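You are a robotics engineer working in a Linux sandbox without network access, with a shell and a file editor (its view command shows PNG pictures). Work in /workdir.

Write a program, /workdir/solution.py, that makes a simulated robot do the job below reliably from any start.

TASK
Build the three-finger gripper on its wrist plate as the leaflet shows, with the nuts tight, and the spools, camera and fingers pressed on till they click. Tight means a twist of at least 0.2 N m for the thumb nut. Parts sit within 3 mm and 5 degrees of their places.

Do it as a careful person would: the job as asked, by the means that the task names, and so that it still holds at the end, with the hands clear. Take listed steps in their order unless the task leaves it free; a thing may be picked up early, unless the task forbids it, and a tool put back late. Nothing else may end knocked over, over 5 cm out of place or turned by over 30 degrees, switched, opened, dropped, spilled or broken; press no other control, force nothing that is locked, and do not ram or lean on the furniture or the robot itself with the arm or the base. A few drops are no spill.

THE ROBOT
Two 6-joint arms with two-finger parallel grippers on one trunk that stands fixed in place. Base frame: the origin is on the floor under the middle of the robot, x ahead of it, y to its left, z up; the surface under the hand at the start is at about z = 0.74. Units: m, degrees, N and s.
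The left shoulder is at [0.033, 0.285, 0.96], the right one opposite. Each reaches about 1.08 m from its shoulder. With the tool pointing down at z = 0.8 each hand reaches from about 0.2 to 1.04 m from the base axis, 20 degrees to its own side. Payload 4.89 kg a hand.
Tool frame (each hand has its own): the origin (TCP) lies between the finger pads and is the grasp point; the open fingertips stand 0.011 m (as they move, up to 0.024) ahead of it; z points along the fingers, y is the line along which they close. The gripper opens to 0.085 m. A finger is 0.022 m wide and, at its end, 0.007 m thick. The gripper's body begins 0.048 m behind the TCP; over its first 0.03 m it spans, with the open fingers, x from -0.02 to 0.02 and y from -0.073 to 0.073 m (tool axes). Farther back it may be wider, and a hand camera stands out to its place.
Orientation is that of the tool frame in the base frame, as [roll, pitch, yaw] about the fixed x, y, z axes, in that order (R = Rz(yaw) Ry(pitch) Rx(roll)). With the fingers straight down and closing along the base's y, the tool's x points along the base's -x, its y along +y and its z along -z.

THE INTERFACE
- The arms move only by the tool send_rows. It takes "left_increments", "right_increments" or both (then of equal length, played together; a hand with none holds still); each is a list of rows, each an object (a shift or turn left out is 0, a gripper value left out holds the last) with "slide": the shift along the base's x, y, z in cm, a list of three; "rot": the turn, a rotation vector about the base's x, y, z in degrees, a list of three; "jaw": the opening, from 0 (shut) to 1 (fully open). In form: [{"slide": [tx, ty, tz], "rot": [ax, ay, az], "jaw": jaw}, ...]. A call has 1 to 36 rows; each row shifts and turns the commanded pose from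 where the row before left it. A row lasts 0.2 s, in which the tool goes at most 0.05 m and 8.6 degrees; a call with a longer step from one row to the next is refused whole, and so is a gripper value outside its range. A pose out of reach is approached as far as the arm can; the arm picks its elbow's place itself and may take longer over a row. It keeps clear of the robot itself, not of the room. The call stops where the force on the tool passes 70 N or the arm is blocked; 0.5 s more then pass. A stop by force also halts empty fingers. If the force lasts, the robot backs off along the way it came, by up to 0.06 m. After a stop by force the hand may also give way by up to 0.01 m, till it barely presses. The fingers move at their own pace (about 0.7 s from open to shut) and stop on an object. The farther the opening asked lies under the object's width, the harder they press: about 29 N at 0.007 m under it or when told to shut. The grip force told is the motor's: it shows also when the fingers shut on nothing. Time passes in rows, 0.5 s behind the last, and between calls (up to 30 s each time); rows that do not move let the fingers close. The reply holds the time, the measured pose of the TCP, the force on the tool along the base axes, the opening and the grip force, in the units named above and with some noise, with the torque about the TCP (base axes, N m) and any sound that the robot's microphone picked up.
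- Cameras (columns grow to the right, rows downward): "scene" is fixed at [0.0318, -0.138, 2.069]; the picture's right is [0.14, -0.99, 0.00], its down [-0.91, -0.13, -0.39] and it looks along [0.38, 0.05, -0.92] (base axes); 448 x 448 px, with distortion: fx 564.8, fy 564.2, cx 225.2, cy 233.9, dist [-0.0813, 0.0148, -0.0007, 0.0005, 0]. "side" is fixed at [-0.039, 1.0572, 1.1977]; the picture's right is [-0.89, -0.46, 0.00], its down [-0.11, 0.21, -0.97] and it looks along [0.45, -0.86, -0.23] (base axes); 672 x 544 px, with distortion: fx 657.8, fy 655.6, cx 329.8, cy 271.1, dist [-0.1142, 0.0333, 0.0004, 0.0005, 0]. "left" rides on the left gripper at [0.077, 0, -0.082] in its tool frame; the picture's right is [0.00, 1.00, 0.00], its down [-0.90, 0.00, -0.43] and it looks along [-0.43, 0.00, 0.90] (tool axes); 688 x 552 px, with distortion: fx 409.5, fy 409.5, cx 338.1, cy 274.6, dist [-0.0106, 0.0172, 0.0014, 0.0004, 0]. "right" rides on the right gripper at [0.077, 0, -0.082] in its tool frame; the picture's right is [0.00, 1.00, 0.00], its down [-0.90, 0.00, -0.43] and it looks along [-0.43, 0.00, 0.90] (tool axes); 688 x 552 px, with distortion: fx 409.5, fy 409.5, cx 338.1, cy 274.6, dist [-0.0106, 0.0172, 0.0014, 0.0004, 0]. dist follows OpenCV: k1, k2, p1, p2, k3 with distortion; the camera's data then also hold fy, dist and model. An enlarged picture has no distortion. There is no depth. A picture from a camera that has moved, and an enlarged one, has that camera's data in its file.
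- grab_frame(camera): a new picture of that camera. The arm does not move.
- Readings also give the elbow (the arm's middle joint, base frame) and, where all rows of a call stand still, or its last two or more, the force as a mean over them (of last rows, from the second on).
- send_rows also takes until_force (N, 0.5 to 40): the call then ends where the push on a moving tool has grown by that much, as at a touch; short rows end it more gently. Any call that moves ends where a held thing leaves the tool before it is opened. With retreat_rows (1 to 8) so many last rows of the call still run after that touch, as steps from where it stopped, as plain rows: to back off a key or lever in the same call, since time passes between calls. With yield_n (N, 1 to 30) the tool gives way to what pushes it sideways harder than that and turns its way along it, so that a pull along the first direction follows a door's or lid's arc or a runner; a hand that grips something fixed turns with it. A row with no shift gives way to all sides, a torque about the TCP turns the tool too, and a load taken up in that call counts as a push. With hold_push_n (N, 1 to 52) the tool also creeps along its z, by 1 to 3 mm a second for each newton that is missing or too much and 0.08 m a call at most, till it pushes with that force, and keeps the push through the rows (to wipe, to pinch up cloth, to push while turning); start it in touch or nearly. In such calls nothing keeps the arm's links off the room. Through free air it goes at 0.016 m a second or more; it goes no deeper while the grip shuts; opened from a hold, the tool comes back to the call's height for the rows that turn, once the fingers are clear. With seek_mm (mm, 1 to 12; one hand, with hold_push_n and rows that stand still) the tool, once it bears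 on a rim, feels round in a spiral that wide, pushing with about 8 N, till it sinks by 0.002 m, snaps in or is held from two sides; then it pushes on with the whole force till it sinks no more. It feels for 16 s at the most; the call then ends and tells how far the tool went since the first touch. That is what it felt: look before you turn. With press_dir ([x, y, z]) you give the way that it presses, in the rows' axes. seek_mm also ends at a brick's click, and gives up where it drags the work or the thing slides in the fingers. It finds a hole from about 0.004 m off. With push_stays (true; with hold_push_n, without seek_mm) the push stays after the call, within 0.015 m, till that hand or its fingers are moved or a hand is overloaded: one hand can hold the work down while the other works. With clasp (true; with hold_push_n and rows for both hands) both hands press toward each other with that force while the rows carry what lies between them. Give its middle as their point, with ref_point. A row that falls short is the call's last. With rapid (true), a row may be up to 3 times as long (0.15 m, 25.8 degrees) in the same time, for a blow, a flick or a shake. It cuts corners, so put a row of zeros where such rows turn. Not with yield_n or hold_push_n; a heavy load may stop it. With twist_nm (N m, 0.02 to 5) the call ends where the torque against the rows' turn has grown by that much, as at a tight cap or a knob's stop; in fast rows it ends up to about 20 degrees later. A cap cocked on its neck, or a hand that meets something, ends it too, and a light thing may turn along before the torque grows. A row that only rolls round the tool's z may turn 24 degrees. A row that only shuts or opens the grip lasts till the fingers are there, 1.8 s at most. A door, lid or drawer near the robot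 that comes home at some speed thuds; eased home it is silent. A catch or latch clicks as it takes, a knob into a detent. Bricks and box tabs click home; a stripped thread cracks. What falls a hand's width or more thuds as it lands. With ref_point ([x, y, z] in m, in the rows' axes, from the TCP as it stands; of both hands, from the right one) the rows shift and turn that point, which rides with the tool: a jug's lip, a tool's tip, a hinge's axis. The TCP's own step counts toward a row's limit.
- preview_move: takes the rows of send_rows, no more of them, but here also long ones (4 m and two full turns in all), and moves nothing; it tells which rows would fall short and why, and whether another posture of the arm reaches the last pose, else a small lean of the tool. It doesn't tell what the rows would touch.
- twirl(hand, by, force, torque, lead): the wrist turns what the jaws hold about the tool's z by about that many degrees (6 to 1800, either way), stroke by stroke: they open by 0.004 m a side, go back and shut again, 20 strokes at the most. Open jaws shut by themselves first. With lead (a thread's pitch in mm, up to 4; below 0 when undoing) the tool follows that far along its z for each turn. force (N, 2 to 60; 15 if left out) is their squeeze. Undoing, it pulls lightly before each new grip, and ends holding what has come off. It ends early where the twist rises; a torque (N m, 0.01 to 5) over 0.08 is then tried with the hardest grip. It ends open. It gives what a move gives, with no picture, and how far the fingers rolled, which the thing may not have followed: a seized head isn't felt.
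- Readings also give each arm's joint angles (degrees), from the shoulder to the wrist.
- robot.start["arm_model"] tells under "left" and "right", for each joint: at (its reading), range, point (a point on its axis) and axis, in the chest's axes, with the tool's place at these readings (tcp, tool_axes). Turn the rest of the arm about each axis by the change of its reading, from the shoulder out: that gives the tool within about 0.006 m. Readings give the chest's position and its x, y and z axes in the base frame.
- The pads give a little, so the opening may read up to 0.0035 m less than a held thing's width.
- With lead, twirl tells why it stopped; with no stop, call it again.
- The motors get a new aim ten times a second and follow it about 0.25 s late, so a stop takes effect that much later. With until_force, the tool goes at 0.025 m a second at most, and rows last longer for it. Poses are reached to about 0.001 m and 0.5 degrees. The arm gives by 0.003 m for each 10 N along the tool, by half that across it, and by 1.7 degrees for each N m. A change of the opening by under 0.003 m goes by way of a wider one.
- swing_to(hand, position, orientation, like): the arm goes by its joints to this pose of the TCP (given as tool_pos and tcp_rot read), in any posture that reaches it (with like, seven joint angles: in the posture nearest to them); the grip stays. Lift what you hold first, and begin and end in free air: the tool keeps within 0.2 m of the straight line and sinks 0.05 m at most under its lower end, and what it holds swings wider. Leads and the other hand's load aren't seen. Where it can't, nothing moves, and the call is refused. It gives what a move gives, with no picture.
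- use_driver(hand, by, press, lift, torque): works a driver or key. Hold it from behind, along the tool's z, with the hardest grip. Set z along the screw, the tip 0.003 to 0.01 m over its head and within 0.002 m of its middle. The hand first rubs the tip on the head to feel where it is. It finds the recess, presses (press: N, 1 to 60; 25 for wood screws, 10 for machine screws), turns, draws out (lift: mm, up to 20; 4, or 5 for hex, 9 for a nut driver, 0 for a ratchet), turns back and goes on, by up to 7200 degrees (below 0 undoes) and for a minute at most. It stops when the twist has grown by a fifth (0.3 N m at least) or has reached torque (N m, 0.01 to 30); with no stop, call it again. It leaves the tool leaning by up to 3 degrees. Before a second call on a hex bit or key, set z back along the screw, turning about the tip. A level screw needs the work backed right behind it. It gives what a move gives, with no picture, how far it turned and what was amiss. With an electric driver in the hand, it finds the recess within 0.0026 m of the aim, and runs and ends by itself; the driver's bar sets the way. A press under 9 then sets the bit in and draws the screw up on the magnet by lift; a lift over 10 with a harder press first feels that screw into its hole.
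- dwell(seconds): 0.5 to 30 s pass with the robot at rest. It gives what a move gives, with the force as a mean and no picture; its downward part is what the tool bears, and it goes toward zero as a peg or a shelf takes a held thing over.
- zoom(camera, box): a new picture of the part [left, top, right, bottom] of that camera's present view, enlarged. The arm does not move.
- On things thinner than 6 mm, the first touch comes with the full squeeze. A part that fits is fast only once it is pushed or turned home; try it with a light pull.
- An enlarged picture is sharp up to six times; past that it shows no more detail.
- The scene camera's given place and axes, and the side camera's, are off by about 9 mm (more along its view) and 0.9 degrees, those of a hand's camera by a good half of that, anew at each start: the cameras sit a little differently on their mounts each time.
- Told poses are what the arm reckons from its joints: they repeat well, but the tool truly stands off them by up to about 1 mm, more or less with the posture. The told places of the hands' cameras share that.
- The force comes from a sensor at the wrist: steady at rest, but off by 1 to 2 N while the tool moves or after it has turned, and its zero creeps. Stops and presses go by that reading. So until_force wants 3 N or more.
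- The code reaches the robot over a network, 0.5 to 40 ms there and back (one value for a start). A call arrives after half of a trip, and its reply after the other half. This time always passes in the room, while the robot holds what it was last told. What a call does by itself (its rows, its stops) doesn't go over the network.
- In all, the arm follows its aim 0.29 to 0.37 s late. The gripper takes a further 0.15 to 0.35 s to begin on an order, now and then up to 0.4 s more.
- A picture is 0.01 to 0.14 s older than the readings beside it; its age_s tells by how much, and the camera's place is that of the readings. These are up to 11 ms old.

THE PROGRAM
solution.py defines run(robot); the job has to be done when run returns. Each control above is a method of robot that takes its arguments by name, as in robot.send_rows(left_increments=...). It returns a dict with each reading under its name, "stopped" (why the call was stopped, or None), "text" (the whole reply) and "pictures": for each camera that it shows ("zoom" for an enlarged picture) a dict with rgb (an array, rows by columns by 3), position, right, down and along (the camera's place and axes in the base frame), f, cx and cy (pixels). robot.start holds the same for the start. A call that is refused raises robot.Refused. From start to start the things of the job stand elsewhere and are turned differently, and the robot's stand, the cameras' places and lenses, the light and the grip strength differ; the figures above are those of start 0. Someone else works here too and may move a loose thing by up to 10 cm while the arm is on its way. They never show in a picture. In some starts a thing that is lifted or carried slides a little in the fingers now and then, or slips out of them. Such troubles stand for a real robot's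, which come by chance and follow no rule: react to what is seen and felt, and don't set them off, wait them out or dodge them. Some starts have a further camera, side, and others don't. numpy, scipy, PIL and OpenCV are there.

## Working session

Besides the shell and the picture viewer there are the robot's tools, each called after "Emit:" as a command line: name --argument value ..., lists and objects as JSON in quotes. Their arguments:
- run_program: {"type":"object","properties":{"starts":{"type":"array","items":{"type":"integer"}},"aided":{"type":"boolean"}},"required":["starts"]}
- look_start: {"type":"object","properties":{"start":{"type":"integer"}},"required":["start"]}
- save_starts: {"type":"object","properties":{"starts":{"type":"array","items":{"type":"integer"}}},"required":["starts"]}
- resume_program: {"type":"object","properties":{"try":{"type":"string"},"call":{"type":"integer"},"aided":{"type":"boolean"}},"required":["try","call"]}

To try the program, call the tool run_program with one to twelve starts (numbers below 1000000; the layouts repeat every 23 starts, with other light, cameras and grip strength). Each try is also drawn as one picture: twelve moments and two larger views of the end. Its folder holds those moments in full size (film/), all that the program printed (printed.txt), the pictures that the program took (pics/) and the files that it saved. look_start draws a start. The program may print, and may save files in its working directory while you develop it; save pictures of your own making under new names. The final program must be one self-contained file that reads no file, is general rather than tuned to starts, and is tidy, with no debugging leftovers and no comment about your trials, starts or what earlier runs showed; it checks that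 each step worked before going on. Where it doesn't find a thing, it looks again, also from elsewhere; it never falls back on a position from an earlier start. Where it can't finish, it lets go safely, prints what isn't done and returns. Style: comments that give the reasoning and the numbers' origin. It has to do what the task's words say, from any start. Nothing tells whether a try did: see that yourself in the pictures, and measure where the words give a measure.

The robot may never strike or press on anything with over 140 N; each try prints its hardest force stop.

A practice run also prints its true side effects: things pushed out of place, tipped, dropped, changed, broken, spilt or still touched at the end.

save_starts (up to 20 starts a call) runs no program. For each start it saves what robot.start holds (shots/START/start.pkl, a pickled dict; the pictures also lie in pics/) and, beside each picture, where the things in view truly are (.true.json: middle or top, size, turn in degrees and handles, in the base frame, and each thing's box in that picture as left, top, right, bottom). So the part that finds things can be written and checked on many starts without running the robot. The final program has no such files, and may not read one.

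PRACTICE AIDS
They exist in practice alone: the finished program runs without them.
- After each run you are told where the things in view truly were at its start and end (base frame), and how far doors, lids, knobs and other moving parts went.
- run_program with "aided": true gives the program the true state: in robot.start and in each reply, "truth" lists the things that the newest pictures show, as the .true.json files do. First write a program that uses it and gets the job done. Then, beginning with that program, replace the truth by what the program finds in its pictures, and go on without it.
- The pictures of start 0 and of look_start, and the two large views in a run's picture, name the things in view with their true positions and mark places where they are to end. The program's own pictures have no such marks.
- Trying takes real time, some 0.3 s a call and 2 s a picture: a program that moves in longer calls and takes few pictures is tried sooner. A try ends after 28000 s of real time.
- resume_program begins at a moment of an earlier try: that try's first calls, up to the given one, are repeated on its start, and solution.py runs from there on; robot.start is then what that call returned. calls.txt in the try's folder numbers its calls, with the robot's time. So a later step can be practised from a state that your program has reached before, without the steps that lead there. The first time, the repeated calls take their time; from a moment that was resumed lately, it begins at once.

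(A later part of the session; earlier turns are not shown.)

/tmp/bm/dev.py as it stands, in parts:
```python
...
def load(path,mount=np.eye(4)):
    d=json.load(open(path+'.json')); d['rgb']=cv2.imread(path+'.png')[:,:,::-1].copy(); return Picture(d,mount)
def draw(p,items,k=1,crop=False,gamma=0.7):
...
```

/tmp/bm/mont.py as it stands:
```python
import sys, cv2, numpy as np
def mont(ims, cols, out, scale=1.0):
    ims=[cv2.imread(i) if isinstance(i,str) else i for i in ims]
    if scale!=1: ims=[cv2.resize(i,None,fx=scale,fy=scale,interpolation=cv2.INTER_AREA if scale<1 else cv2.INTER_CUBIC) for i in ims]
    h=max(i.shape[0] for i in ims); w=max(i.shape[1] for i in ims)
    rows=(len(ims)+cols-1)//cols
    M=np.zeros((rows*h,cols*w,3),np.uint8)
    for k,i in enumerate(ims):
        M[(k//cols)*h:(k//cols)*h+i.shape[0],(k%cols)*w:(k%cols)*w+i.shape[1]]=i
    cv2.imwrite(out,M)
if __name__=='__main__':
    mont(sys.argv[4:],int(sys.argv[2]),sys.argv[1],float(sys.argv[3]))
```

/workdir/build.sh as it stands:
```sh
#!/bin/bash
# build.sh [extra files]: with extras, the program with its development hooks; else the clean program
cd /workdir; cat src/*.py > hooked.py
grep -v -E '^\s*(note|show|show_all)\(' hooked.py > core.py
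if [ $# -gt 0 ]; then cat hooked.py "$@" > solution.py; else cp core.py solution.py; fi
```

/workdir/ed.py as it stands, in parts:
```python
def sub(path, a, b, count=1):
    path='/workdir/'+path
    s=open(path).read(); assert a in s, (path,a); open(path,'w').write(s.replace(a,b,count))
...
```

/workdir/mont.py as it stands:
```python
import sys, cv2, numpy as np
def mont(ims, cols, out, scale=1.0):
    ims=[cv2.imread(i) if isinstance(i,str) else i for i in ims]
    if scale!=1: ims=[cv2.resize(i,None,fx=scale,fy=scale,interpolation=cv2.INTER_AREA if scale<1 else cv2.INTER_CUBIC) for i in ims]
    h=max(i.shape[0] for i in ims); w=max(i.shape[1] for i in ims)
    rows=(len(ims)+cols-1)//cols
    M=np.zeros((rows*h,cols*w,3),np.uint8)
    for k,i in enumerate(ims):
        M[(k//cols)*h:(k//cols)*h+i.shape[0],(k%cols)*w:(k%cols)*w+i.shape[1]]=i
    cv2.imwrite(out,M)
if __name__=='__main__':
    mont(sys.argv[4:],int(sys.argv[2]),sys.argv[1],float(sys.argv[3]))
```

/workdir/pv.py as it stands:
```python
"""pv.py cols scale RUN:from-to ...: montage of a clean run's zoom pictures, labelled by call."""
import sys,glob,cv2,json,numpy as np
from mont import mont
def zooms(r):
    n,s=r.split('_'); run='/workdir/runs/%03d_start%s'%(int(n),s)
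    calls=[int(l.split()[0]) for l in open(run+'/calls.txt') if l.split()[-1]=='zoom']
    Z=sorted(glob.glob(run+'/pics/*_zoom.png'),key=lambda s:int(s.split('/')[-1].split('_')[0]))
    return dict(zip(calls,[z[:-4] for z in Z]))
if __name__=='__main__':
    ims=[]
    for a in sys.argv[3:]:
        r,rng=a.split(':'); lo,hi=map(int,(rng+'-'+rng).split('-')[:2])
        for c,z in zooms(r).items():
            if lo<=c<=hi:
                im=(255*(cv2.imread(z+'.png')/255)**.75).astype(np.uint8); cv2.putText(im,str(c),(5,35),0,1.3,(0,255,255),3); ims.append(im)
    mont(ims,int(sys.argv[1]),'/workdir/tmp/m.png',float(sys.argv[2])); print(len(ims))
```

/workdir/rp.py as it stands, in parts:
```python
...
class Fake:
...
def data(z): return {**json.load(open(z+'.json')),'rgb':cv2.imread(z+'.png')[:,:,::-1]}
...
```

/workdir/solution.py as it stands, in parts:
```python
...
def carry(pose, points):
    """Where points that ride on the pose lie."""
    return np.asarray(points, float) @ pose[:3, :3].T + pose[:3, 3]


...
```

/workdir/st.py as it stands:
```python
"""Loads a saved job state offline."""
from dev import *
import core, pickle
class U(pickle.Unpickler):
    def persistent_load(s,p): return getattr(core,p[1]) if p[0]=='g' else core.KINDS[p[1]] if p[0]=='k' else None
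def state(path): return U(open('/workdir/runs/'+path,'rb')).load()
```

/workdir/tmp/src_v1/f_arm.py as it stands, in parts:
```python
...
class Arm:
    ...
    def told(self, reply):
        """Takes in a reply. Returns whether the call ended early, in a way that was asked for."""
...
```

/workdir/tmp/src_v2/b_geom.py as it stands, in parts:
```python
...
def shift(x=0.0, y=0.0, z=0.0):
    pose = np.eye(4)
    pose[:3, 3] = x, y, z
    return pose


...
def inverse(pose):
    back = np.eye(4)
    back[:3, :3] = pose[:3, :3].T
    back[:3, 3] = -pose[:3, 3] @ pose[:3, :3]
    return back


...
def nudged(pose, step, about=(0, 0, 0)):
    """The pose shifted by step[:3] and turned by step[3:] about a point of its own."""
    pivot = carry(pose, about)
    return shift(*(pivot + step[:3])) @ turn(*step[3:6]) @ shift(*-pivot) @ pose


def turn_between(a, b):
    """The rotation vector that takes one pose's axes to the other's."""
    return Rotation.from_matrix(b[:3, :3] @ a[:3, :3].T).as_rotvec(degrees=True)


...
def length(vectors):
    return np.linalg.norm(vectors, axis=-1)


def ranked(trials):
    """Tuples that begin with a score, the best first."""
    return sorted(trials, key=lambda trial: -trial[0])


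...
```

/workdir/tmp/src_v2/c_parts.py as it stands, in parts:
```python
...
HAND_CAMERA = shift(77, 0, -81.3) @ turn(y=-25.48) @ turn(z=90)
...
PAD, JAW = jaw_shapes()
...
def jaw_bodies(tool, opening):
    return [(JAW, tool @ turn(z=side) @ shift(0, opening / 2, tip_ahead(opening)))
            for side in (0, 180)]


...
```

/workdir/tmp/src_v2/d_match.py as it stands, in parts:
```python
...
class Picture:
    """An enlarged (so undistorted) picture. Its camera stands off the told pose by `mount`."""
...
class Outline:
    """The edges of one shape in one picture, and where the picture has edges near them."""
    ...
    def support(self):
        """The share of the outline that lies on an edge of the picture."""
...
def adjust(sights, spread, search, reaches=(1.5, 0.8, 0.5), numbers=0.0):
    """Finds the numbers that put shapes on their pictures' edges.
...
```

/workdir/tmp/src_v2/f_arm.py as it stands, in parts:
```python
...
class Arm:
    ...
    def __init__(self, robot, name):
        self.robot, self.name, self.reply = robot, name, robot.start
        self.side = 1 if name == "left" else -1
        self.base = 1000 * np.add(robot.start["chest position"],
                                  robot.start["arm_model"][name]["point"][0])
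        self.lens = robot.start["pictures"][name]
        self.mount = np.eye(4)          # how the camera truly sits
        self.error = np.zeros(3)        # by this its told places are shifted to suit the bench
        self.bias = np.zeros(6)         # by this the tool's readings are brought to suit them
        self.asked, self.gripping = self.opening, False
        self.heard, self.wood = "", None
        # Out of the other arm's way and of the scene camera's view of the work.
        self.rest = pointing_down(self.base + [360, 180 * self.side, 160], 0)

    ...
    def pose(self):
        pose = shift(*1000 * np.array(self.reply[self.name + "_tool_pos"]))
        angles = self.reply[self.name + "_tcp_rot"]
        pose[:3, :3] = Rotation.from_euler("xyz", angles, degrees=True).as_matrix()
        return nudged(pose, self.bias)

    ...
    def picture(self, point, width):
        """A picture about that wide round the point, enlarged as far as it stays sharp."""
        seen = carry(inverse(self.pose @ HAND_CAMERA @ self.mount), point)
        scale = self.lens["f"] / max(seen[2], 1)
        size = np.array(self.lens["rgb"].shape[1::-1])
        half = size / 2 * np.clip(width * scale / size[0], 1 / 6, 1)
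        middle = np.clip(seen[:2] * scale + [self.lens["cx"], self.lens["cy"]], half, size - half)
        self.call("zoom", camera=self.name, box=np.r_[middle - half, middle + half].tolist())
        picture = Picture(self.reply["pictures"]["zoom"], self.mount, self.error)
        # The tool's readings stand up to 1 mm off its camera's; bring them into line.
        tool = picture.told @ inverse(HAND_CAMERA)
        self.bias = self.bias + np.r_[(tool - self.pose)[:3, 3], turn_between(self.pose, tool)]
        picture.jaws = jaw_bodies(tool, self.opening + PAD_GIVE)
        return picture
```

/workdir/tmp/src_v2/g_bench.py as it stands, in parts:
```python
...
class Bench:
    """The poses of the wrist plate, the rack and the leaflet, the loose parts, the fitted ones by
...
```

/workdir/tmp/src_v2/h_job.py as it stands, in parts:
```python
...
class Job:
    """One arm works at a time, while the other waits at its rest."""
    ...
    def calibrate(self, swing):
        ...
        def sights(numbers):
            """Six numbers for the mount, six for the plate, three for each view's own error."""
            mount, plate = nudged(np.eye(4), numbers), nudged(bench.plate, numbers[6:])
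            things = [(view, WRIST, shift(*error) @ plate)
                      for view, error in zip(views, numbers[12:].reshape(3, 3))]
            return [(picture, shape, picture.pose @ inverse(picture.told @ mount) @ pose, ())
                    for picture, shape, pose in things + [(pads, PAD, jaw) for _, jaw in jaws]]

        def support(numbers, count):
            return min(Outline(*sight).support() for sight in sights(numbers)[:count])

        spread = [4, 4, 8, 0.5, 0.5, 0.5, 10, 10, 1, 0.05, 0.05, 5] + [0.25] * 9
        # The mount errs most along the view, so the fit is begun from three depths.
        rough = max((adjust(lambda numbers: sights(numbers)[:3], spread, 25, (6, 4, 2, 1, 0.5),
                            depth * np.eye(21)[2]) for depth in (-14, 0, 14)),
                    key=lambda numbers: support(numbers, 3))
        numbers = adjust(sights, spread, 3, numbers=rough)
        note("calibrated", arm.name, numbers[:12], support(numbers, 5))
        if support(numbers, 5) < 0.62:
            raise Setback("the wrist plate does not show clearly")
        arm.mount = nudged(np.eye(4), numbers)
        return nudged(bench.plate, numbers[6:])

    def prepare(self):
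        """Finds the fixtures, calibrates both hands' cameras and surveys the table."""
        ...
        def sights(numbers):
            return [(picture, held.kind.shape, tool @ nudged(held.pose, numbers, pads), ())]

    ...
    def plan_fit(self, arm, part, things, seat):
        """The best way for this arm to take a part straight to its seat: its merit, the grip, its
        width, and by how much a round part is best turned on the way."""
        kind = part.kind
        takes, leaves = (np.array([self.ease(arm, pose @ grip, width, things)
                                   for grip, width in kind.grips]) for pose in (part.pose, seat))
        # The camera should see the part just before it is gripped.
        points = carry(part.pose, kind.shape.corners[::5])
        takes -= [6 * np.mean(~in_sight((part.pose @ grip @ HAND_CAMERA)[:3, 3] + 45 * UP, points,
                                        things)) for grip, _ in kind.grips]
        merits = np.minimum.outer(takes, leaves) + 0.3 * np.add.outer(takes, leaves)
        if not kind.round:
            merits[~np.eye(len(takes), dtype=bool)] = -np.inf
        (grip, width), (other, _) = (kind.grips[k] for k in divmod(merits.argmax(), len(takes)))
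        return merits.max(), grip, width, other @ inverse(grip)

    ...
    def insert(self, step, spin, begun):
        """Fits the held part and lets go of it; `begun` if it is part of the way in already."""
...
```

View /workdir/tmp/m.png

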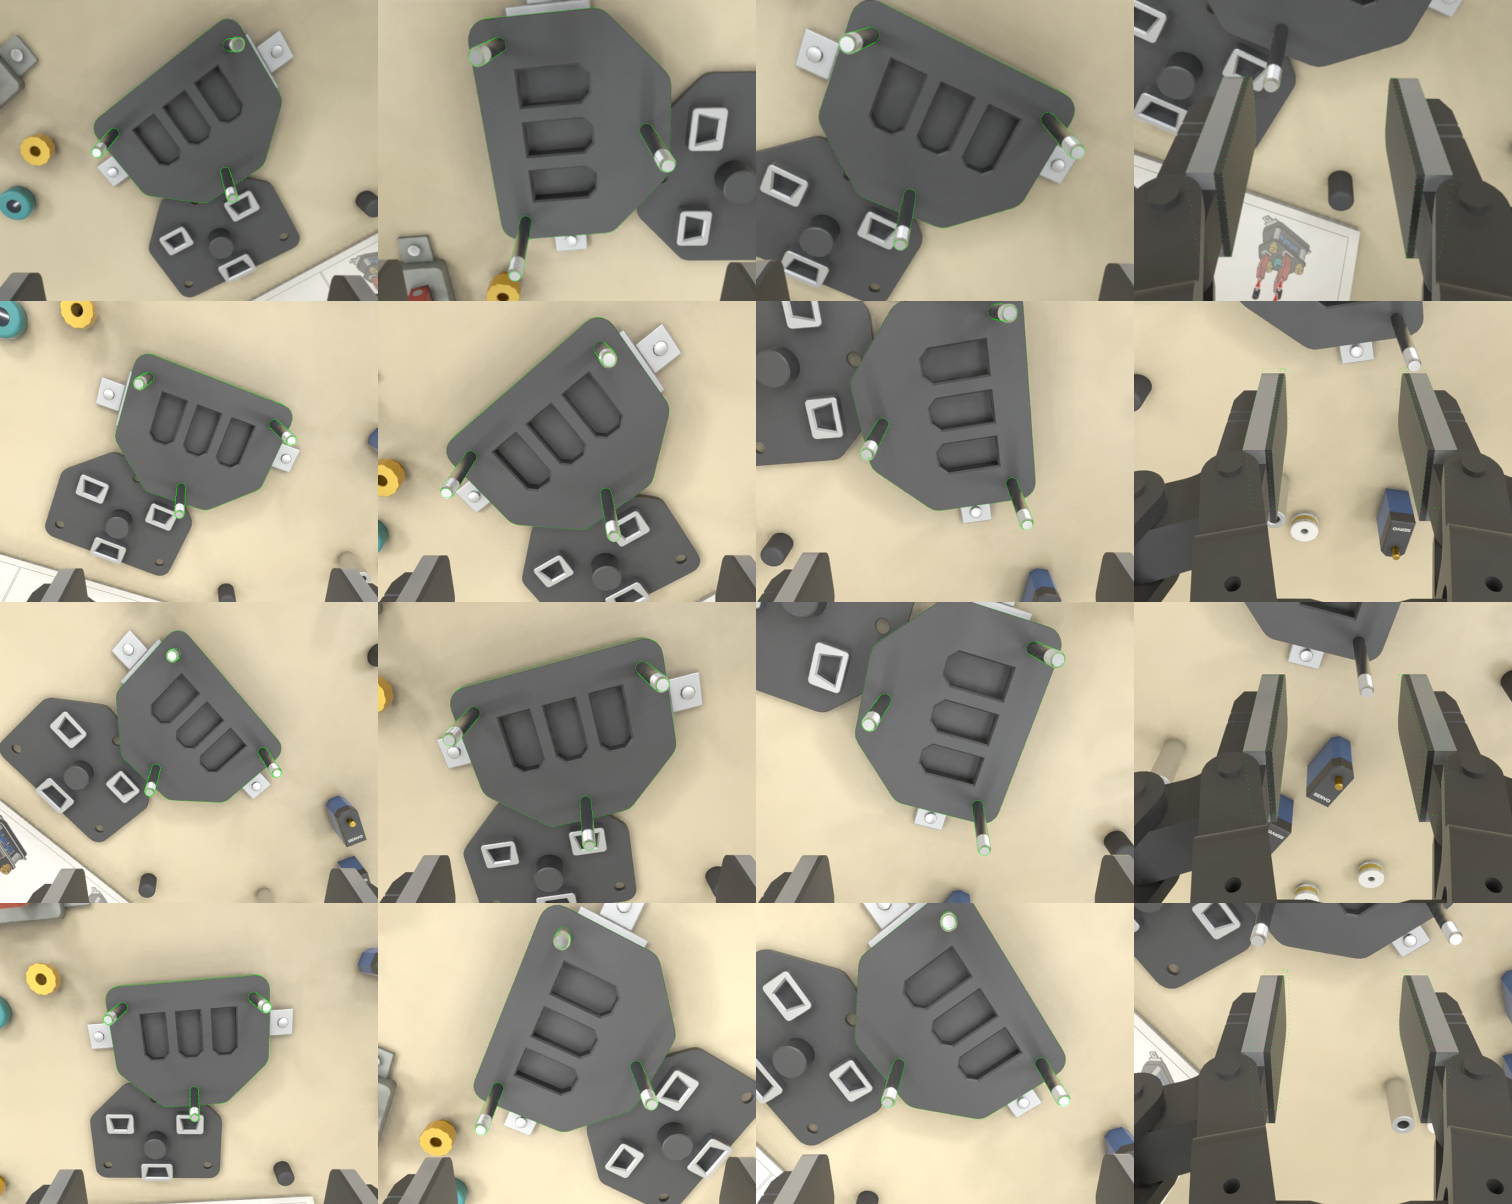

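```bash
cd /workdir && cat > /tmp/t9.py <<'EOF'
import sys,time; sys.path.insert(0,'/workdir')
from rp import *
_adj=core.adjust
class Done(Exception): pass
def adj(sights,spread,search,*a,**k):
    n=_adj(sights,spread,search,*a,**k)
    if len(spread)==21 and len(sights(n))==5:
        def sh(t,n): print(r,t,n[:9].round(1),np.round([Outline(*s).support() for s in sights(n)],2),flush=True)
        sh('rough ',k['numbers']); sh('slide3',n)
        sh('slide1.5',_adj(sights,spread,1.5,**k)); sh('none  ',_adj(sights,spread,0,**k)); sh('long  ',_adj(sights,spread,0,(2.5,1.5,1.5,.8,.5),**k)); print()
    return n
core.adjust=adj
def stop(*a): raise Done
core.Bench.refine=stop
for r in sys.argv[1:]:
    try: Job(Fake(r)).prepare()
    except (Setback,Done) as e: print(e)
EOF
(OMP_NUM_THREADS=1 timeout 200 python /tmp/t9.py 25_32 > /tmp/a & OMP_NUM_THREADS=1 timeout 200 python /tmp/t9.py 25_42 25_3141 > /tmp/b; wait); cat /tmp/a /tmp/b
```

```text
25_32 rough  [ 0.5  5.3  6.7  0.  -0.1 -0.1  4.8 -3.2 -0. ] [0.82 0.92 0.82 0.58 0.5 ]
25_32 slide3 [ 0.6  5.8  6.4  0.1 -0.  -0.5  4.9 -3.2  0.4] [0.82 0.92 0.82 0.91 0.9 ]
25_32 slide1.5 [ 0.6  5.8  6.4  0.1 -0.  -0.5  4.9 -3.2  0.4] [0.82 0.92 0.82 0.91 0.9 ]
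25_32 none   [ 0.6  5.8  6.4  0.1 -0.  -0.5  4.9 -3.2  0.4] [0.82 0.92 0.82 0.91 0.9 ]
25_32 long   [ 0.6  5.8  6.4  0.1 -0.  -0.5  4.9 -3.2  0.4] [0.82 0.92 0.82 0.91 0.9 ]

25_32 rough  [ -5.6   4.5 -20.7  -0.1  -0.2   0.    0.8 -11.6  -0.4] [0.84 0.82 0.92 0.5  0.28]
25_32 slide3 [ -4.8   7.3 -18.4   0.4  -0.5   0.4   1.4 -11.3  -2.2] [0.83 0.78 0.83 0.57 0.66]
25_32 slide1.5 [ -3.7   5.5 -18.4   0.1  -0.7   0.9   1.1 -11.2  -2.5] [0.84 0.82 0.88 0.46 0.78]
25_32 none   [ -3.6   4.8 -18.7   0.   -0.7   0.9   0.9 -11.2  -2.3] [0.84 0.82 0.91 0.54 0.8 ]
25_32 long   [ -6.6   7.3 -20.    0.3  -0.   -0.3   1.5 -11.5  -0.5] [0.85 0.8  0.85 0.73 0.36]

25_32 rough  [ -5.5   4.1 -20.7  -0.2  -0.2  -0.    3.4  -9.4  -0.4] [0.86 0.9  0.91 0.47 0.31]
25_32 slide3 [ -3.7   4.5 -18.8  -0.   -0.7   0.9   3.4  -9.   -2.1] [0.85 0.89 0.91 0.51 0.81]
25_32 slide1.5 [ -3.5   4.3 -18.4  -0.   -0.8   0.9   3.4  -9.   -2.6] [0.85 0.89 0.91 0.52 0.85]
25_32 none   [ -3.5   4.3 -18.4  -0.   -0.8   0.9   3.4  -9.   -2.5] [0.85 0.89 0.91 0.5  0.84]
25_32 long   [ -3.5   4.4 -18.5  -0.   -0.8   0.9   3.4  -9.   -2.4] [0.85 0.89 0.91 0.5  0.84]

25_32 rough  [ -5.7   4.2 -20.7  -0.2  -0.2   0.   -0.9  -2.   -0.4] [0.8  0.89 0.93 0.43 0.42]
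25_32 slide3 [ -6.4   7.4 -18.8   0.4  -0.1  -0.2  -0.2  -2.3  -1.7] [0.79 0.81 0.79 0.68 0.36]
25_32 slide1.5 [ -5.1   4.6 -19.5  -0.   -0.5   0.6  -0.7  -2.   -1.5] [0.81 0.88 0.93 0.49 0.44]
25_32 none   [ -5.8   3.4 -19.9  -0.2  -0.3   0.1  -1.   -2.   -1.4] [0.8  0.88 0.93 0.53 0.48]
25_32 long   [ -4.9   4.7 -20.2  -0.1  -0.6   0.9  -0.7  -2.1  -0.8] [0.81 0.88 0.93 0.43 0.41]

the wrist plate does not show clearly
25_42 rough  [-4.1 -2.1 -7.6 -0.4  0.7  0.4  0.3  3.6 -0.1] [0.74 0.84 0.78 0.71 0.82]
25_42 slide3 [-3.7 -2.1 -8.5 -0.5  0.6  0.6  0.2  3.8  0.8] [0.73 0.84 0.78 0.87 0.85]
25_42 slide1.5 [-3.7 -2.1 -8.5 -0.5  0.6  0.6  0.2  3.8  0.8] [0.73 0.84 0.78 0.87 0.85]
25_42 none   [-3.7 -2.1 -8.5 -0.5  0.6  0.6  0.2  3.8  0.8] [0.73 0.84 0.78 0.87 0.85]
25_42 long   [-3.7 -2.1 -8.5 -0.5  0.6  0.6  0.2  3.8  0.8] [0.73 0.84 0.78 0.87 0.85]

25_42 rough  [10.   1.2 -5.   0.3 -0.1 -0.3 -4.3  6.  -0.1] [0.77 0.93 0.88 0.6  0.78]
25_42 slide3 [10.4  1.5 -6.1  0.3 -0.2 -0.2 -4.4  6.1  1. ] [0.77 0.93 0.88 0.89 0.88]
25_42 slide1.5 [10.4  1.5 -6.1  0.3 -0.2 -0.2 -4.4  6.1  1. ] [0.77 0.93 0.88 0.89 0.88]
25_42 none   [10.4  1.5 -6.1  0.3 -0.2 -0.2 -4.4  6.1  1. ] [0.77 0.93 0.88 0.89 0.88]
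25_42 long   [10.4  1.5 -6.1  0.3 -0.2 -0.2 -4.4  6.1  1. ] [0.77 0.93 0.88 0.89 0.88]


25_3141 rough  [ 3.3 -0.5  7.5  0.1  0.5  0.1  4.7  4.2  0.1] [0.88 0.94 0.88 0.83 0.81]
25_3141 slide3 [ 3.6 -0.1  7.   0.1  0.4  0.2  4.8  4.2  0.7] [0.88 0.94 0.88 0.91 0.92]
25_3141 slide1.5 [ 3.6 -0.1  7.   0.1  0.4  0.2  4.8  4.2  0.7] [0.88 0.94 0.88 0.91 0.92]
25_3141 none   [ 3.6 -0.1  7.   0.1  0.4  0.2  4.8  4.2  0.7] [0.88 0.94 0.88 0.91 0.92]
25_3141 long   [ 3.6 -0.1  7.   0.1  0.4  0.2  4.8  4.2  0.7] [0.88 0.94 0.88 0.91 0.92]

25_3141 rough  [ 1.7 -0.2 11.7  0.6 -0.4 -0.2 -1.2 -1.6  0.2] [0.82 0.88 0.91 0.66 0.83]
25_3141 slide3 [ 1.3  0.3 11.7  0.7 -0.3 -0.3 -1.1 -1.7  0.3] [0.82 0.89 0.91 0.92 0.92]
25_3141 slide1.5 [ 1.3  0.3 11.7  0.7 -0.3 -0.3 -1.1 -1.7  0.3] [0.82 0.89 0.91 0.92 0.92]
25_3141 none   [ 1.3  0.3 11.7  0.7 -0.3 -0.3 -1.1 -1.7  0.3] [0.82 0.89 0.91 0.92 0.92]
25_3141 long   [ 1.3  0.3 11.7  0.7 -0.3 -0.3 -1.1 -1.7  0.3] [0.82 0.89 0.91 0.92 0.92]
```

```bash
cd /workdir && cat > /tmp/t10.py <<'EOF'
import sys,time; sys.path.insert(0,'/workdir')
from rp import *
ims=[]
for c in (24,32,40):
    d=data(zooms('25_32')[c]); print({k:v for k,v in d.items() if k in('f','cx','cy','age_s','box')})
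    p=Picture(d,nudged(np.eye(4),np.array([-5.6,4.2,-20.7,-.17,-.2,0]))); tool=p.told@inverse(HAND_CAMERA)
    def sights(n): return [(p,PAD,j,()) for _,j in jaw_bodies(tool@nudged(np.eye(4),n),35.3+n[6])]
    for s in (0,3):
        n=adjust(sights,[1,1,1,.3,.3,.3,3],s); print(c,n.round(2),[Outline(*x).support() for x in sights(n)])
    ims+=[draw(p,[x[1:3] for x in sights(np.zeros(7))])[100:450,170:620],draw(p,[x[1:3] for x in sights(n)])[100:450,170:620]]
cv2.imwrite('tmp/m.png',cv2.resize(np.vstack([np.hstack(ims[:2]),np.hstack(ims[4:])]),None,fx=1.6,fy=1.6))
EOF
OMP_NUM_THREADS=2 python /tmp/t10.py
```

```text
{'f': 826.2, 'cx': 344.1, 'cy': 62.7, 'age_s': 0.031}
24 [ 1.46  0.09 -0.62 -0.44 -0.07  0.43  1.28] [0.6851414939038851, 0.7301973273649571]
24 [ 1.88  0.14 -2.54 -0.16 -0.19  0.26  1.09] [0.7704908627631836, 0.8217925614842112]
{'f': 826.2, 'cx': 344.1, 'cy': 62.7, 'age_s': 0.026}
32 [ 1.43  0.1  -0.77 -0.42 -0.15  0.41  1.19] [0.6805334037572331, 0.7372380595370277]
32 [ 1.88  0.15 -2.56 -0.12 -0.2   0.25  0.99] [0.7788583250668528, 0.8200170552762794]
{'f': 826.2, 'cx': 344.1, 'cy': 62.7, 'age_s': 0.024}
40 [ 0.58 -0.31 -1.31 -0.42  0.24 -0.89  1.25] [0.5509347382344794, 0.8375763630270315]
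40 [ 1.82  0.16 -2.48 -0.13 -0.24  0.1   1.81] [0.7736445218329853, 0.8332893389753848]
```

View /workdir/tmp/m.png

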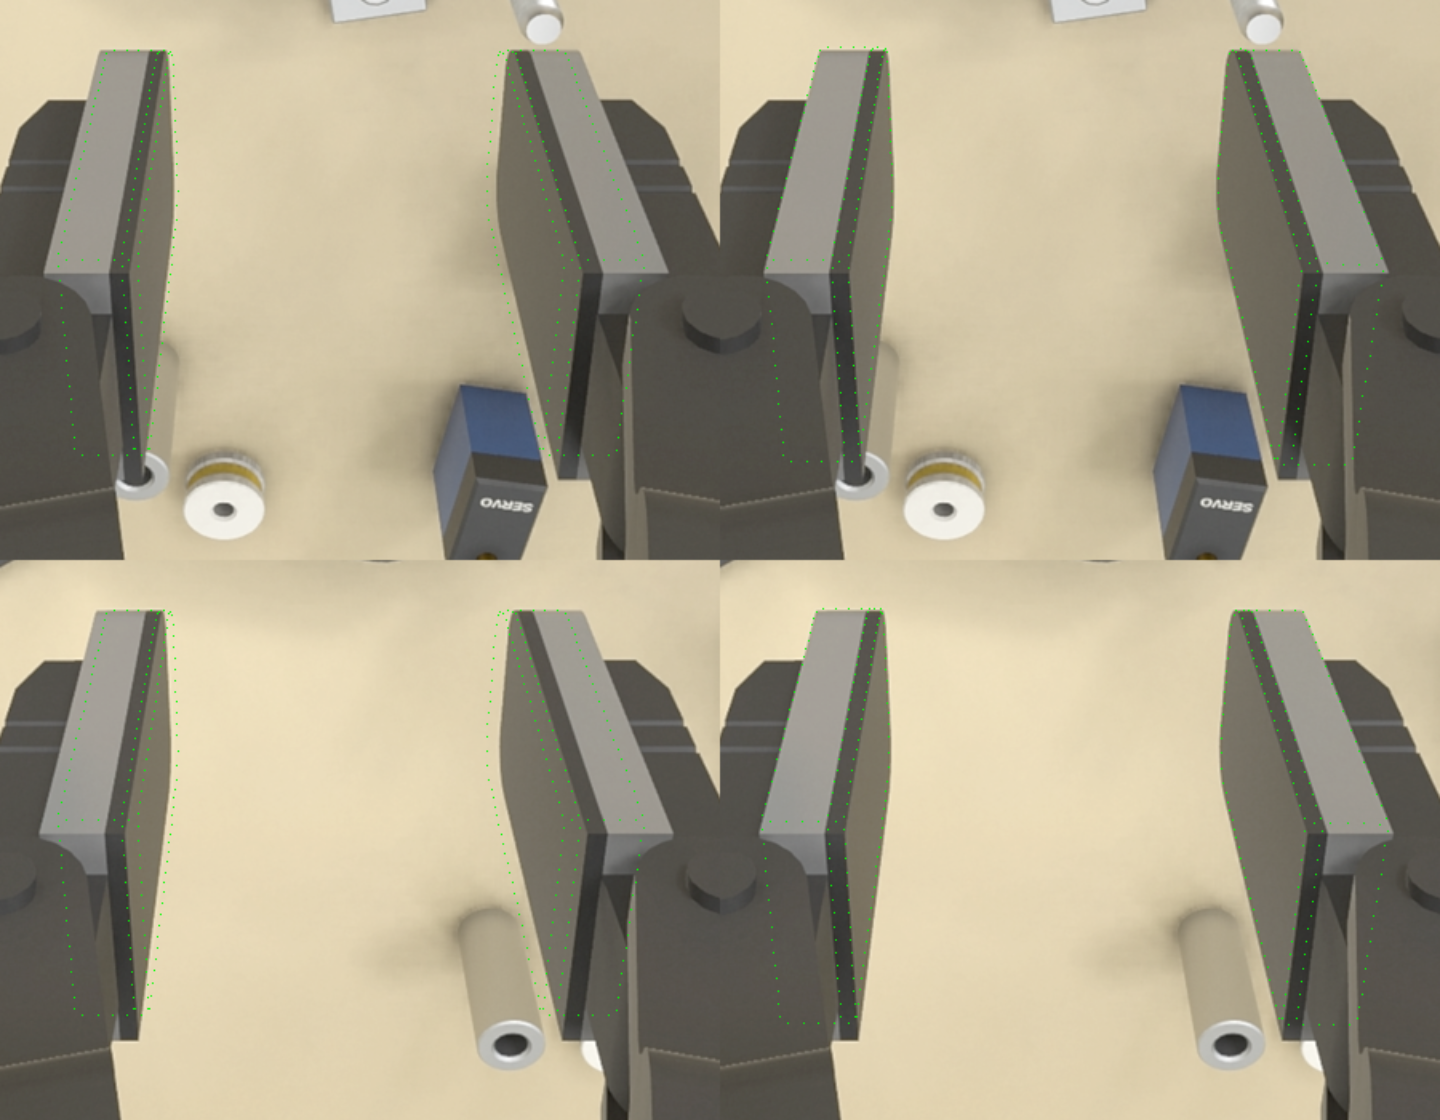

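```bash
cd /workdir && cat > /tmp/t10.py <<'EOF'
import sys,time; sys.path.insert(0,'/workdir')
from rp import *
ims=[]
for r,c,m in [('25_32',c,[-5.6,4.2,-20.7,-.17,-.2,0]) for c in (24,32,40)]+[('25_32',11,[.5,5.3,6.7,0,-.1,-.1]),('25_42',11,[-4.1,-2.1,-7.6,-.4,.7,.4]),('25_3141',24,[1.7,-.2,11.7,.6,-.4,-.2])]:
    d=data(zooms(r)[c]); m=np.array(m)
    p=Picture(d); tool=p.told@inverse(HAND_CAMERA)
    def sights(n): return [(p,PAD,p.pose@inverse(p.told@nudged(np.eye(4),m+n[:6]))@j,()) for _,j in jaw_bodies(tool,35.3+n[6])]
    R=[]
    for z in (-3,0,3,6,9):
        n=adjust(sights,[3,3,8,.1,.1,.3,3],3,(1.5,1.5,.8,.8,.5,.5),z*np.eye(7)[2]); R.append((np.mean([Outline(*x).support() for x in sights(n)]),n))
    s,n=ranked(R)[0]; print(r,c,d['age_s'],round(s,2),n.round(2))
    ims+=[draw(p,[x[1:3] for x in sights(n)])]
mont([ims[0],ims[2],ims[3],ims[4]],2,'tmp/m.png',1)
S=pickle.load(open('shots/32/start.pkl','rb')); print(S['chest position'],S['chest axes'],S['right_grip_width'],S['left_grip_width'],{k:v for k,v in S['pictures']['right'].items() if k!='rgb'})
EOF
OMP_NUM_THREADS=2 python /tmp/t10.py; sed -n '9,11p;22,24p;30,32p;38,40p' runs/025_start32/calls.txt
```

```text
25_32 24 0.031 0.91 [ 0.09  0.92  7.89  0.05 -0.03  0.08 -0.3 ]
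25_32 32 0.026 0.9 [ 0.09  0.88  7.72  0.04 -0.03  0.09 -0.35]
25_32 40 0.024 0.91 [ 0.07  0.88  7.65  0.04 -0.03  0.06  0.45]
25_32 11 0.043 0.9 [ 0.17  0.49 -0.32  0.04  0.02 -0.34  0.01]
25_42 11 0.034 0.86 [ 0.3   0.34 -0.23  0.01 -0.03  0.21 -0.31]
25_3141 24 0.021 0.92 [-0.32  0.48  0.09  0.06  0.02 -0.12 -0.  ]
[-0.0, 0.0001, 0.96] [[1.0, 0.0, 0.0], [0.0, 1.0, 0.0], [0.0, 0.0, 1.0]] 0.0851 0.0851 {'position': array([ 0.44, -0.24,  1.19]), 'right': array([ 0.,  1., -0.]), 'down': array([0.9 , 0.  , 0.43]), 'along': array([ 0.43, -0.  , -0.9 ]), 'f': 409.5, 'cx': 338.1, 'cy': 274.6, 'fy': 409.5, 'dist': array([-0.01,  0.02,  0.  ,  0.  ,  0.  ]), 'model': 'radial', 'age_s': 0.018}
9 21.9 s zoom
10 23.4 s send_rows
11 23.4 s zoom
22 45.8 s zoom
23 47.5 s send_rows
24 47.5 s zoom
30 58.3 s zoom
31 59.8 s send_rows
32 59.8 s zoom
38 72.3 s zoom
39 74.2 s send_rows
40 74.2 s zoom
```

View /workdir/tmp/m.png

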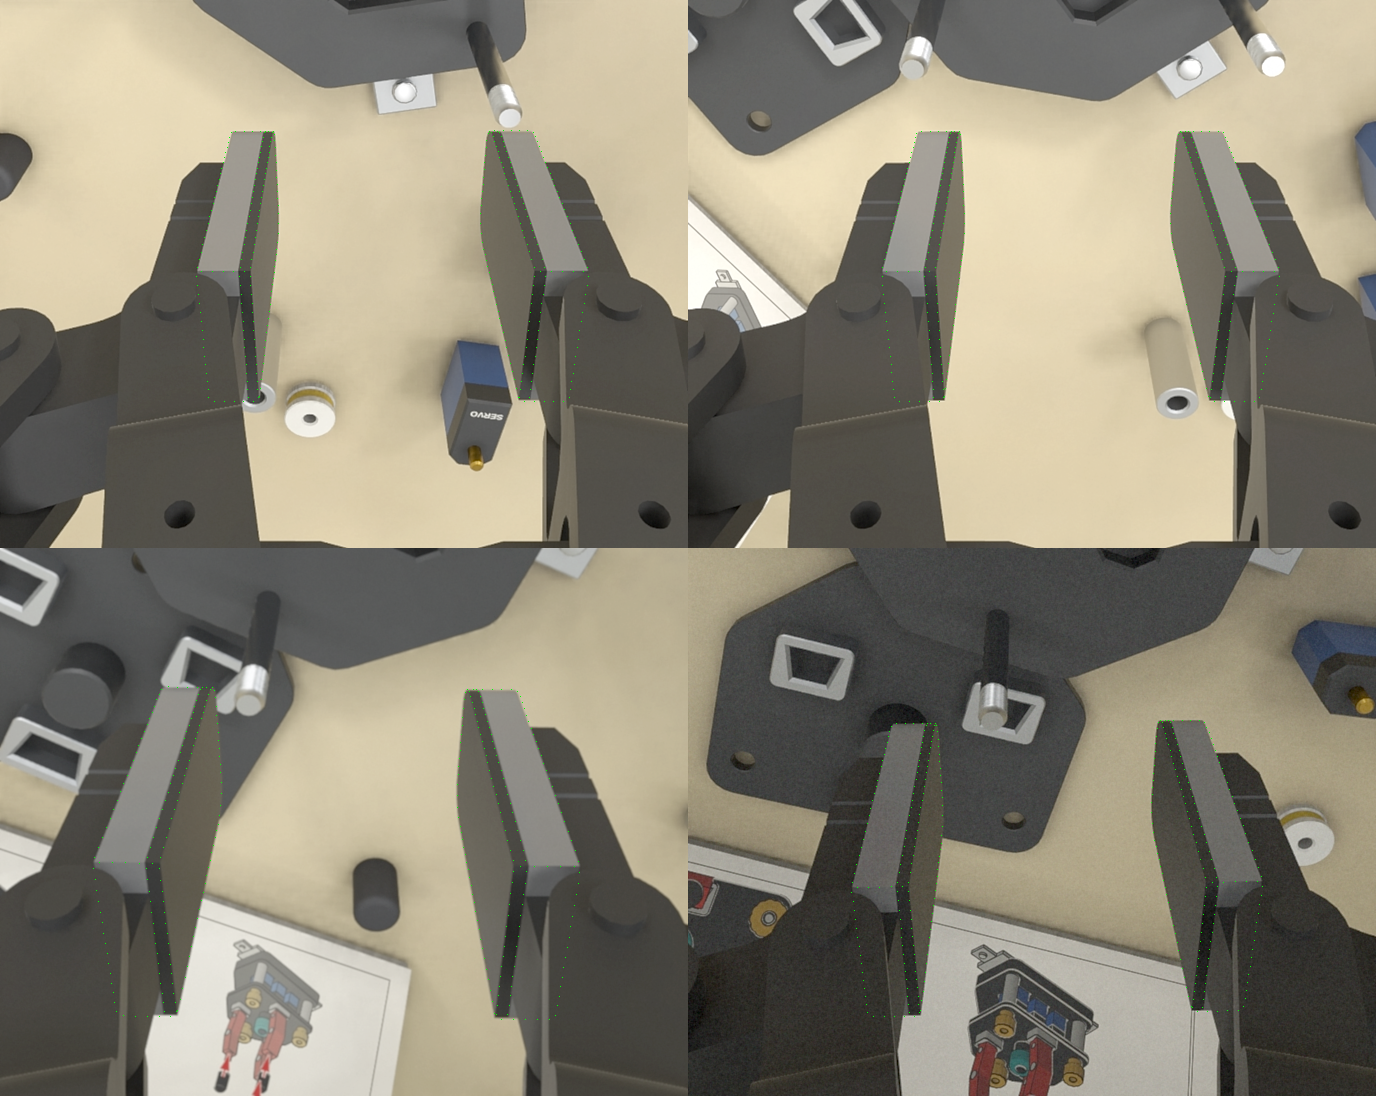

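```bash
cd /workdir && cat > /tmp/t11.py <<'EOF'
import sys,os; sys.path.insert(0,'/workdir')
from rp import *
for n in sorted(map(int,os.listdir('shots'))):
    S=pickle.load(open(f'shots/{n}/start.pkl','rb')); out=[]
    for a in ('left','right'):
        t=shift(*1000*np.array(S[a+'_tool_pos'])); t[:3,:3]=Rotation.from_euler('xyz',S[a+'_tcp_rot'],degrees=True).as_matrix()
        d=inverse(t@HAND_CAMERA)@Picture(S['pictures'][a]).told; out+=[d[:3,3].round(1),round(length(turn_between(np.eye(4),d)),1),S['pictures'][a]['f']]
    print(n,*out)
EOF
OMP_NUM_THREADS=2 python /tmp/t11.py
```

```text
0 [-0.3 -0.  -0.2] 0.1 409.5 [-0.2 -0.2  0.2] 0.1 409.5
1 [ 0.2 -0.   0. ] 0.0 409.5 [ 0.4 -0.4  0.1] 0.0 409.5
2 [0.7 0.1 0.4] 0.2 409.5 [ 0.5 -0.2 -0.2] 0.2 409.5
3 [0.5 0.1 0.4] 0.1 409.5 [ 0.4 -0.4 -0.2] 0.1 409.5
4 [0.5 0.1 0.4] 0.1 409.5 [ 0.8 -0.  -0.1] 0.1 409.5
5 [0.3 0.3 0.3] 0.1 409.5 [0.4 0.1 0. ] 0.1 409.5
6 [0.1 0.4 0.3] 0.1 409.5 [0.  0.4 0.4] 0.0 409.5
7 [ 0.1 -0.2  0. ] 0.1 409.5 [-0.1 -0.6 -0.1] 0.0 409.5
8 [-0.3  0.3  0.3] 0.1 409.5 [-0.   0.3 -0.2] 0.1 409.5
9 [-0.1 -0.1 -0.3] 0.1 409.5 [-0.3 -0.3 -0. ] 0.1 409.5
10 [ 0.3 -0.1 -0. ] 0.1 409.5 [ 0.1 -0.1 -0.4] 0.1 409.5
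11 [-0.3 -0.4  0.9] 0.1 409.5 [-0.4 -0.2 -0.3] 0.1 409.5
12 [-0.2  0.3  0.5] 0.1 409.5 [0.  0.4 0.3] 0.1 409.5
13 [0.3 0.  0. ] 0.1 409.5 [ 0.2 -0.1 -0. ] 0.1 409.5
14 [ 0.3 -0.4 -0.2] 0.1 409.5 [-0.4 -0.1 -0.4] 0.1 409.5
15 [0.5 0.1 0.4] 0.1 409.5 [ 0.7 -0.3 -0.1] 0.1 409.5
16 [ 0.6 -0.   0.1] 0.0 409.5 [ 0.7 -0.3 -0. ] 0.1 409.5
17 [ 0.4 -0.2  0.4] 0.1 409.5 [ 0.2 -0.5 -0.3] 0.1 409.5
18 [0.3 0.2 0.3] 0.2 409.5 [0.6 0.3 0.1] 0.2 409.5
19 [0.6 0.3 0.4] 0.1 409.5 [ 0.6 -0.2  0. ] 0.1 409.5
32 [0.3 0.2 0.4] 0.1 409.5 [0.6 0.2 9.1] 0.1 409.5
42 [ 0.3 -0.4  0.1] 0.1 409.5 [ 0.1 -0.4 -0.4] 0.1 409.5
517 [-0.2  0.2  0.5] 0.2 409.5 [0.2 0.6 0.1] 0.1 409.5
1234 [-0.1 -0.2 -0.2] 0.1 409.5 [-0.4  0.1 -0.4] 0.1 409.5
2718 [-0.2 -0.5 -0.3] 0.1 409.5 [-0.4 -0.5 -0.3] 0.1 409.5
3141 [-0.1  0.5  0.3] 0.2 409.5 [0.2 0.5 0. ] 0.1 409.5
5005 [0.6 0.  0.4] 0.1 409.5 [ 0.5 -0.5  0.2] 0.2 409.5
7777 [0.1 0.5 0.5] 0.1 409.5 [ 0.2  0.6 -0.2] 0.1 409.5
9001 [0.  0.4 0.3] 0.1 409.5 [-0.3  0.8  0. ] 0.1 409.5
```

```bash
cd /workdir && cat > /tmp/e4.py <<'EOF'
import sys; sys.path.insert(0,'/workdir')
from ed import *
H='src/h_job.py'; A='src/f_arm.py'
sub(A,'''        self.asked, self.gripping = self.opening, False
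''','''        # The camera may be told to sit off its usual place, by more than the readings' 1 mm error.
        off = carry(inverse(self.pose @ HAND_CAMERA), 1000 * np.array(self.lens["position"]))
        self.camera = HAND_CAMERA @ shift(*off * (abs(off) > 1.2))
        self.asked, self.gripping = self.opening, False
''')
sub(A,'self.pose @ HAND_CAMERA @ self.mount','self.pose @ self.camera @ self.mount')
sub(A,'picture.told @ inverse(HAND_CAMERA)','picture.told @ inverse(self.camera)')
sub(H,'grip @ HAND_CAMERA)','grip @ arm.camera)')
sub(H,'for depth in (-14, 0, 14)','for depth in (-24, -12, 0, 12, 24)')
sub(H,'begun from three depths','begun from several depths')
EOF
python /tmp/e4.py && ./build.sh && awk 'length>100' solution.py; OMP_NUM_THREADS=2 timeout 200 python - <<'EOF'
import sys; sys.path.insert(0,'/workdir')
from rp import *
_adj=core.adjust
def adj(sights,spread,search,*a,**k):
    n=_adj(sights,spread,search,*a,**k)
    if len(spread)==21: S=sights(n); print(len(S),n[:12].round(1),np.round([Outline(*s).support() for s in S],2),flush=True)
    return n
core.adjust=adj
class Done(Exception): pass
def stop(*a): raise Done
core.Bench.refine=stop
j=Job(Fake('25_32'))
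try: j.prepare()
except Done: print('calibrated',j.bench.plate[:3,3],j.left.error,j.right.error)
EOF
python -c "
import cv2; print(cv2.imread('/workdir/runs/025_start20/film.png').shape)"
```

```text
3 [  1.    3.9 -13.5  -0.8  -0.2   0.    1.1   2.3  -0.3  -0.   -0.   -0.6] [0.45 0.37 0.3 ]
3 [ 0.5  5.2  6.7  0.  -0.1 -0.1  4.8 -3.2 -0.  -0.  -0.  -0.4] [0.82 0.92 0.82]
3 [ 0.5  5.3  6.7  0.  -0.1 -0.1  4.8 -3.2 -0.  -0.  -0.  -0.4] [0.82 0.92 0.82]
3 [ 0.5  5.3  6.7  0.  -0.1 -0.1  4.8 -3.2 -0.  -0.  -0.  -0.4] [0.82 0.92 0.82]
3 [ 0.6  5.3  6.7  0.  -0.1 -0.1  4.8 -3.2 -0.  -0.  -0.  -0.4] [0.82 0.92 0.82]
5 [ 0.6  5.8  6.4  0.1 -0.  -0.5  4.9 -3.2  0.4 -0.  -0.   0. ] [0.82 0.92 0.82 0.91 0.9 ]
3 [ -5.6   4.5 -20.7  -0.1  -0.2   0.    0.8 -11.6  -0.4  -0.   -0.    0. ] [0.84 0.82 0.92]
3 [ -5.6   4.5 -20.7  -0.1  -0.2   0.    0.8 -11.6  -0.4  -0.   -0.    0. ] [0.84 0.82 0.92]
3 [ -4.9   6.7 -12.5   0.4  -0.4  -0.3   3.2 -10.5  -0.4  -0.    0.   -0.1] [0.59 0.45 0.36]
3 [-3.8  4.2  3.3  0.5 -0.5 -0.1  5.9 -6.  -0.1  0.  -0.  -0.8] [0.34 0.31 0.34]
3 [ -5.4   1.5  10.5   0.4  -0.2   0.1   6.9 -15.9   0.1  -0.   -0.   -0. ] [0.31 0.35 0.37]
5 [ -5.5   4.9 -22.6  -0.2  -0.3   0.1   0.7 -11.6   1.5  -0.   -0.   -0. ] [0.83 0.82 0.92 0.91 0.9 ]
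calibrated [ 557.52 -100.43  740.  ] [ 0.    0.   -0.43] [-0.6  -0.28 -1.47]
(1000, 1280, 3)
```

View /workdir/runs/025_start20/film.png

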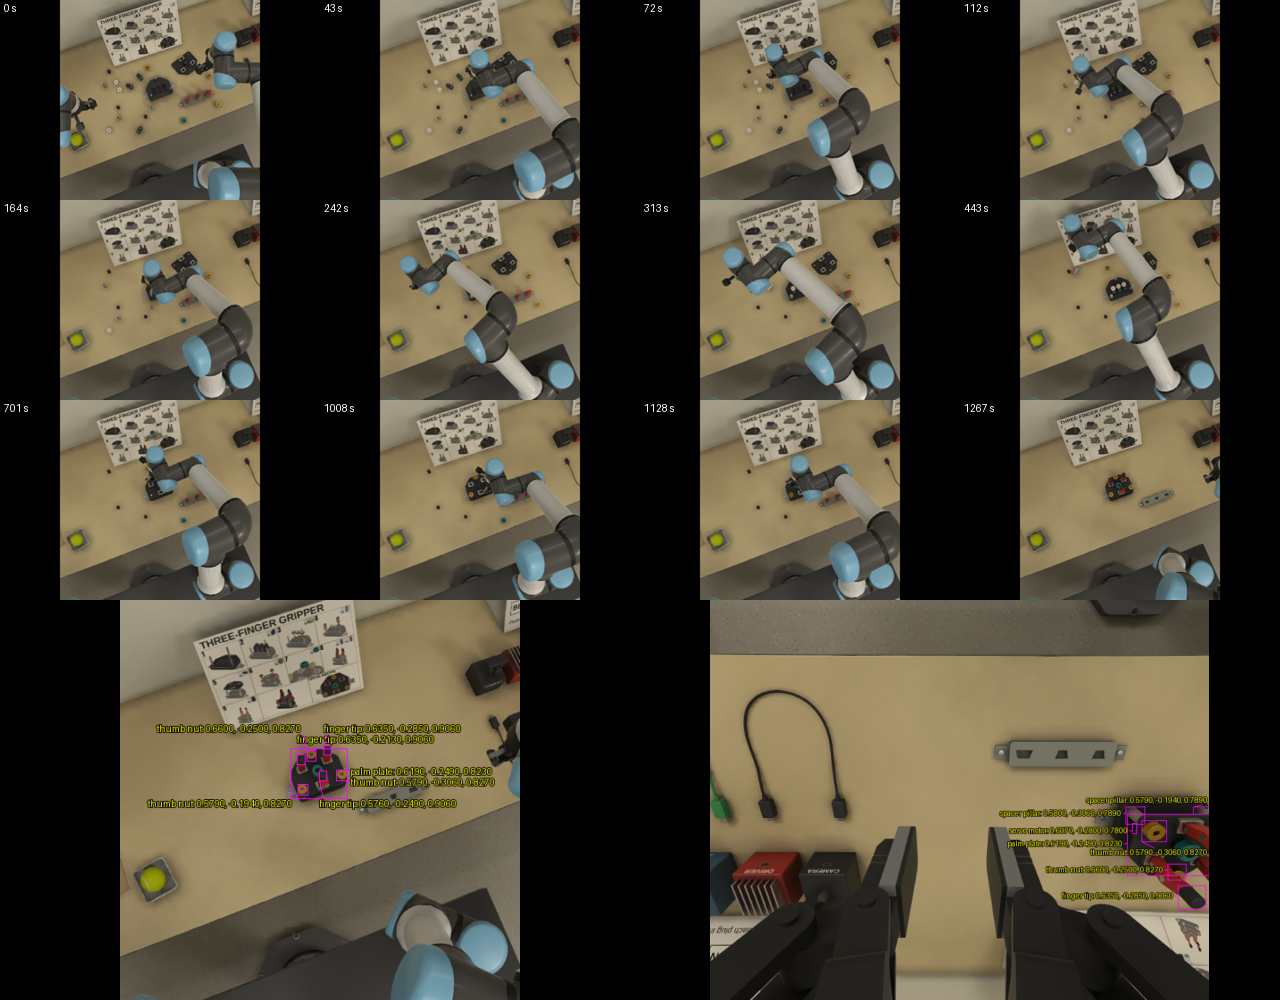

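```bash
cd /workdir && cat > ends.py <<'EOF'
import sys,glob,cv2,numpy as np
from pv import zooms
n=int(sys.argv[1]); tiles=[]
for s in sys.argv[2:]:
    im=cv2.imread(sorted(glob.glob(f'runs/{n:03d}_start{s}/film/11_*.png'))[0]); f=im.astype(float)+5
    import pickle,os,json
    Z=list(zooms(f'{n}_{s}').values()); d=json.load(open(Z[-1]+'.json')); sc=json.load(open(Z[0]+'.json'))
    p=np.array(d['position'])+0.1*np.array(d['along']); p[2]=.82; v=p-np.array(sc['position']); z=v@sc['along']
    k=im.shape[0]/448; x,y=[k*(v@sc[a]/z*sc['f']+sc[c]) for a,c in (('right','cx'),('down','cy'))]
    crop=cv2.resize(cv2.getRectSubPix(im,(int(130*k),int(130*k)),(x,y)),(250,250),interpolation=cv2.INTER_CUBIC)
    t=np.hstack([crop,cv2.resize(cv2.imread(Z[-1]+'.png'),(311,250))]); t=(255*(t/255)**.75).astype(np.uint8); cv2.putText(t,s,(5,22),0,.8,(0,255,255),2); tiles.append(t)
while len(tiles)%3: tiles.append(0*tiles[0])
cv2.imwrite('tmp/e.png',np.vstack([np.hstack(tiles[i:i+3]) for i in range(0,len(tiles),3)]))
EOF
python ends.py 25 20 21 22 42 517 1234 2718 3141 5005 7777 9001; for s in 3141 1234 7777; do grep twirl runs/025_start$s/calls.txt | awk '{printf "%s(%s) ",$1,$2}'; echo; done
```

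```text
181(416.9) 182(479.9) 183(504.9) 224(677.8) 225(740.1) 226(813.4) 267(968.3) 268(1030.6) 269(1075.5) 
199(447.0) 200(510.1) 201(535.1) 213(617.8) 214(680.0) 215(715.5) 278(924.7) 279(987.4) 280(1021.3) 
164(372.5) 165(436.0) 166(487.6) 167(563.8) 168(641.4) 169(669.4) 170(699.7) 183(789.4) 184(852.0) 185(917.6) 186(981.2) 187(1036.5) 199(1120.2) 200(1183.7) 201(1257.9) 202(1287.0) 
```

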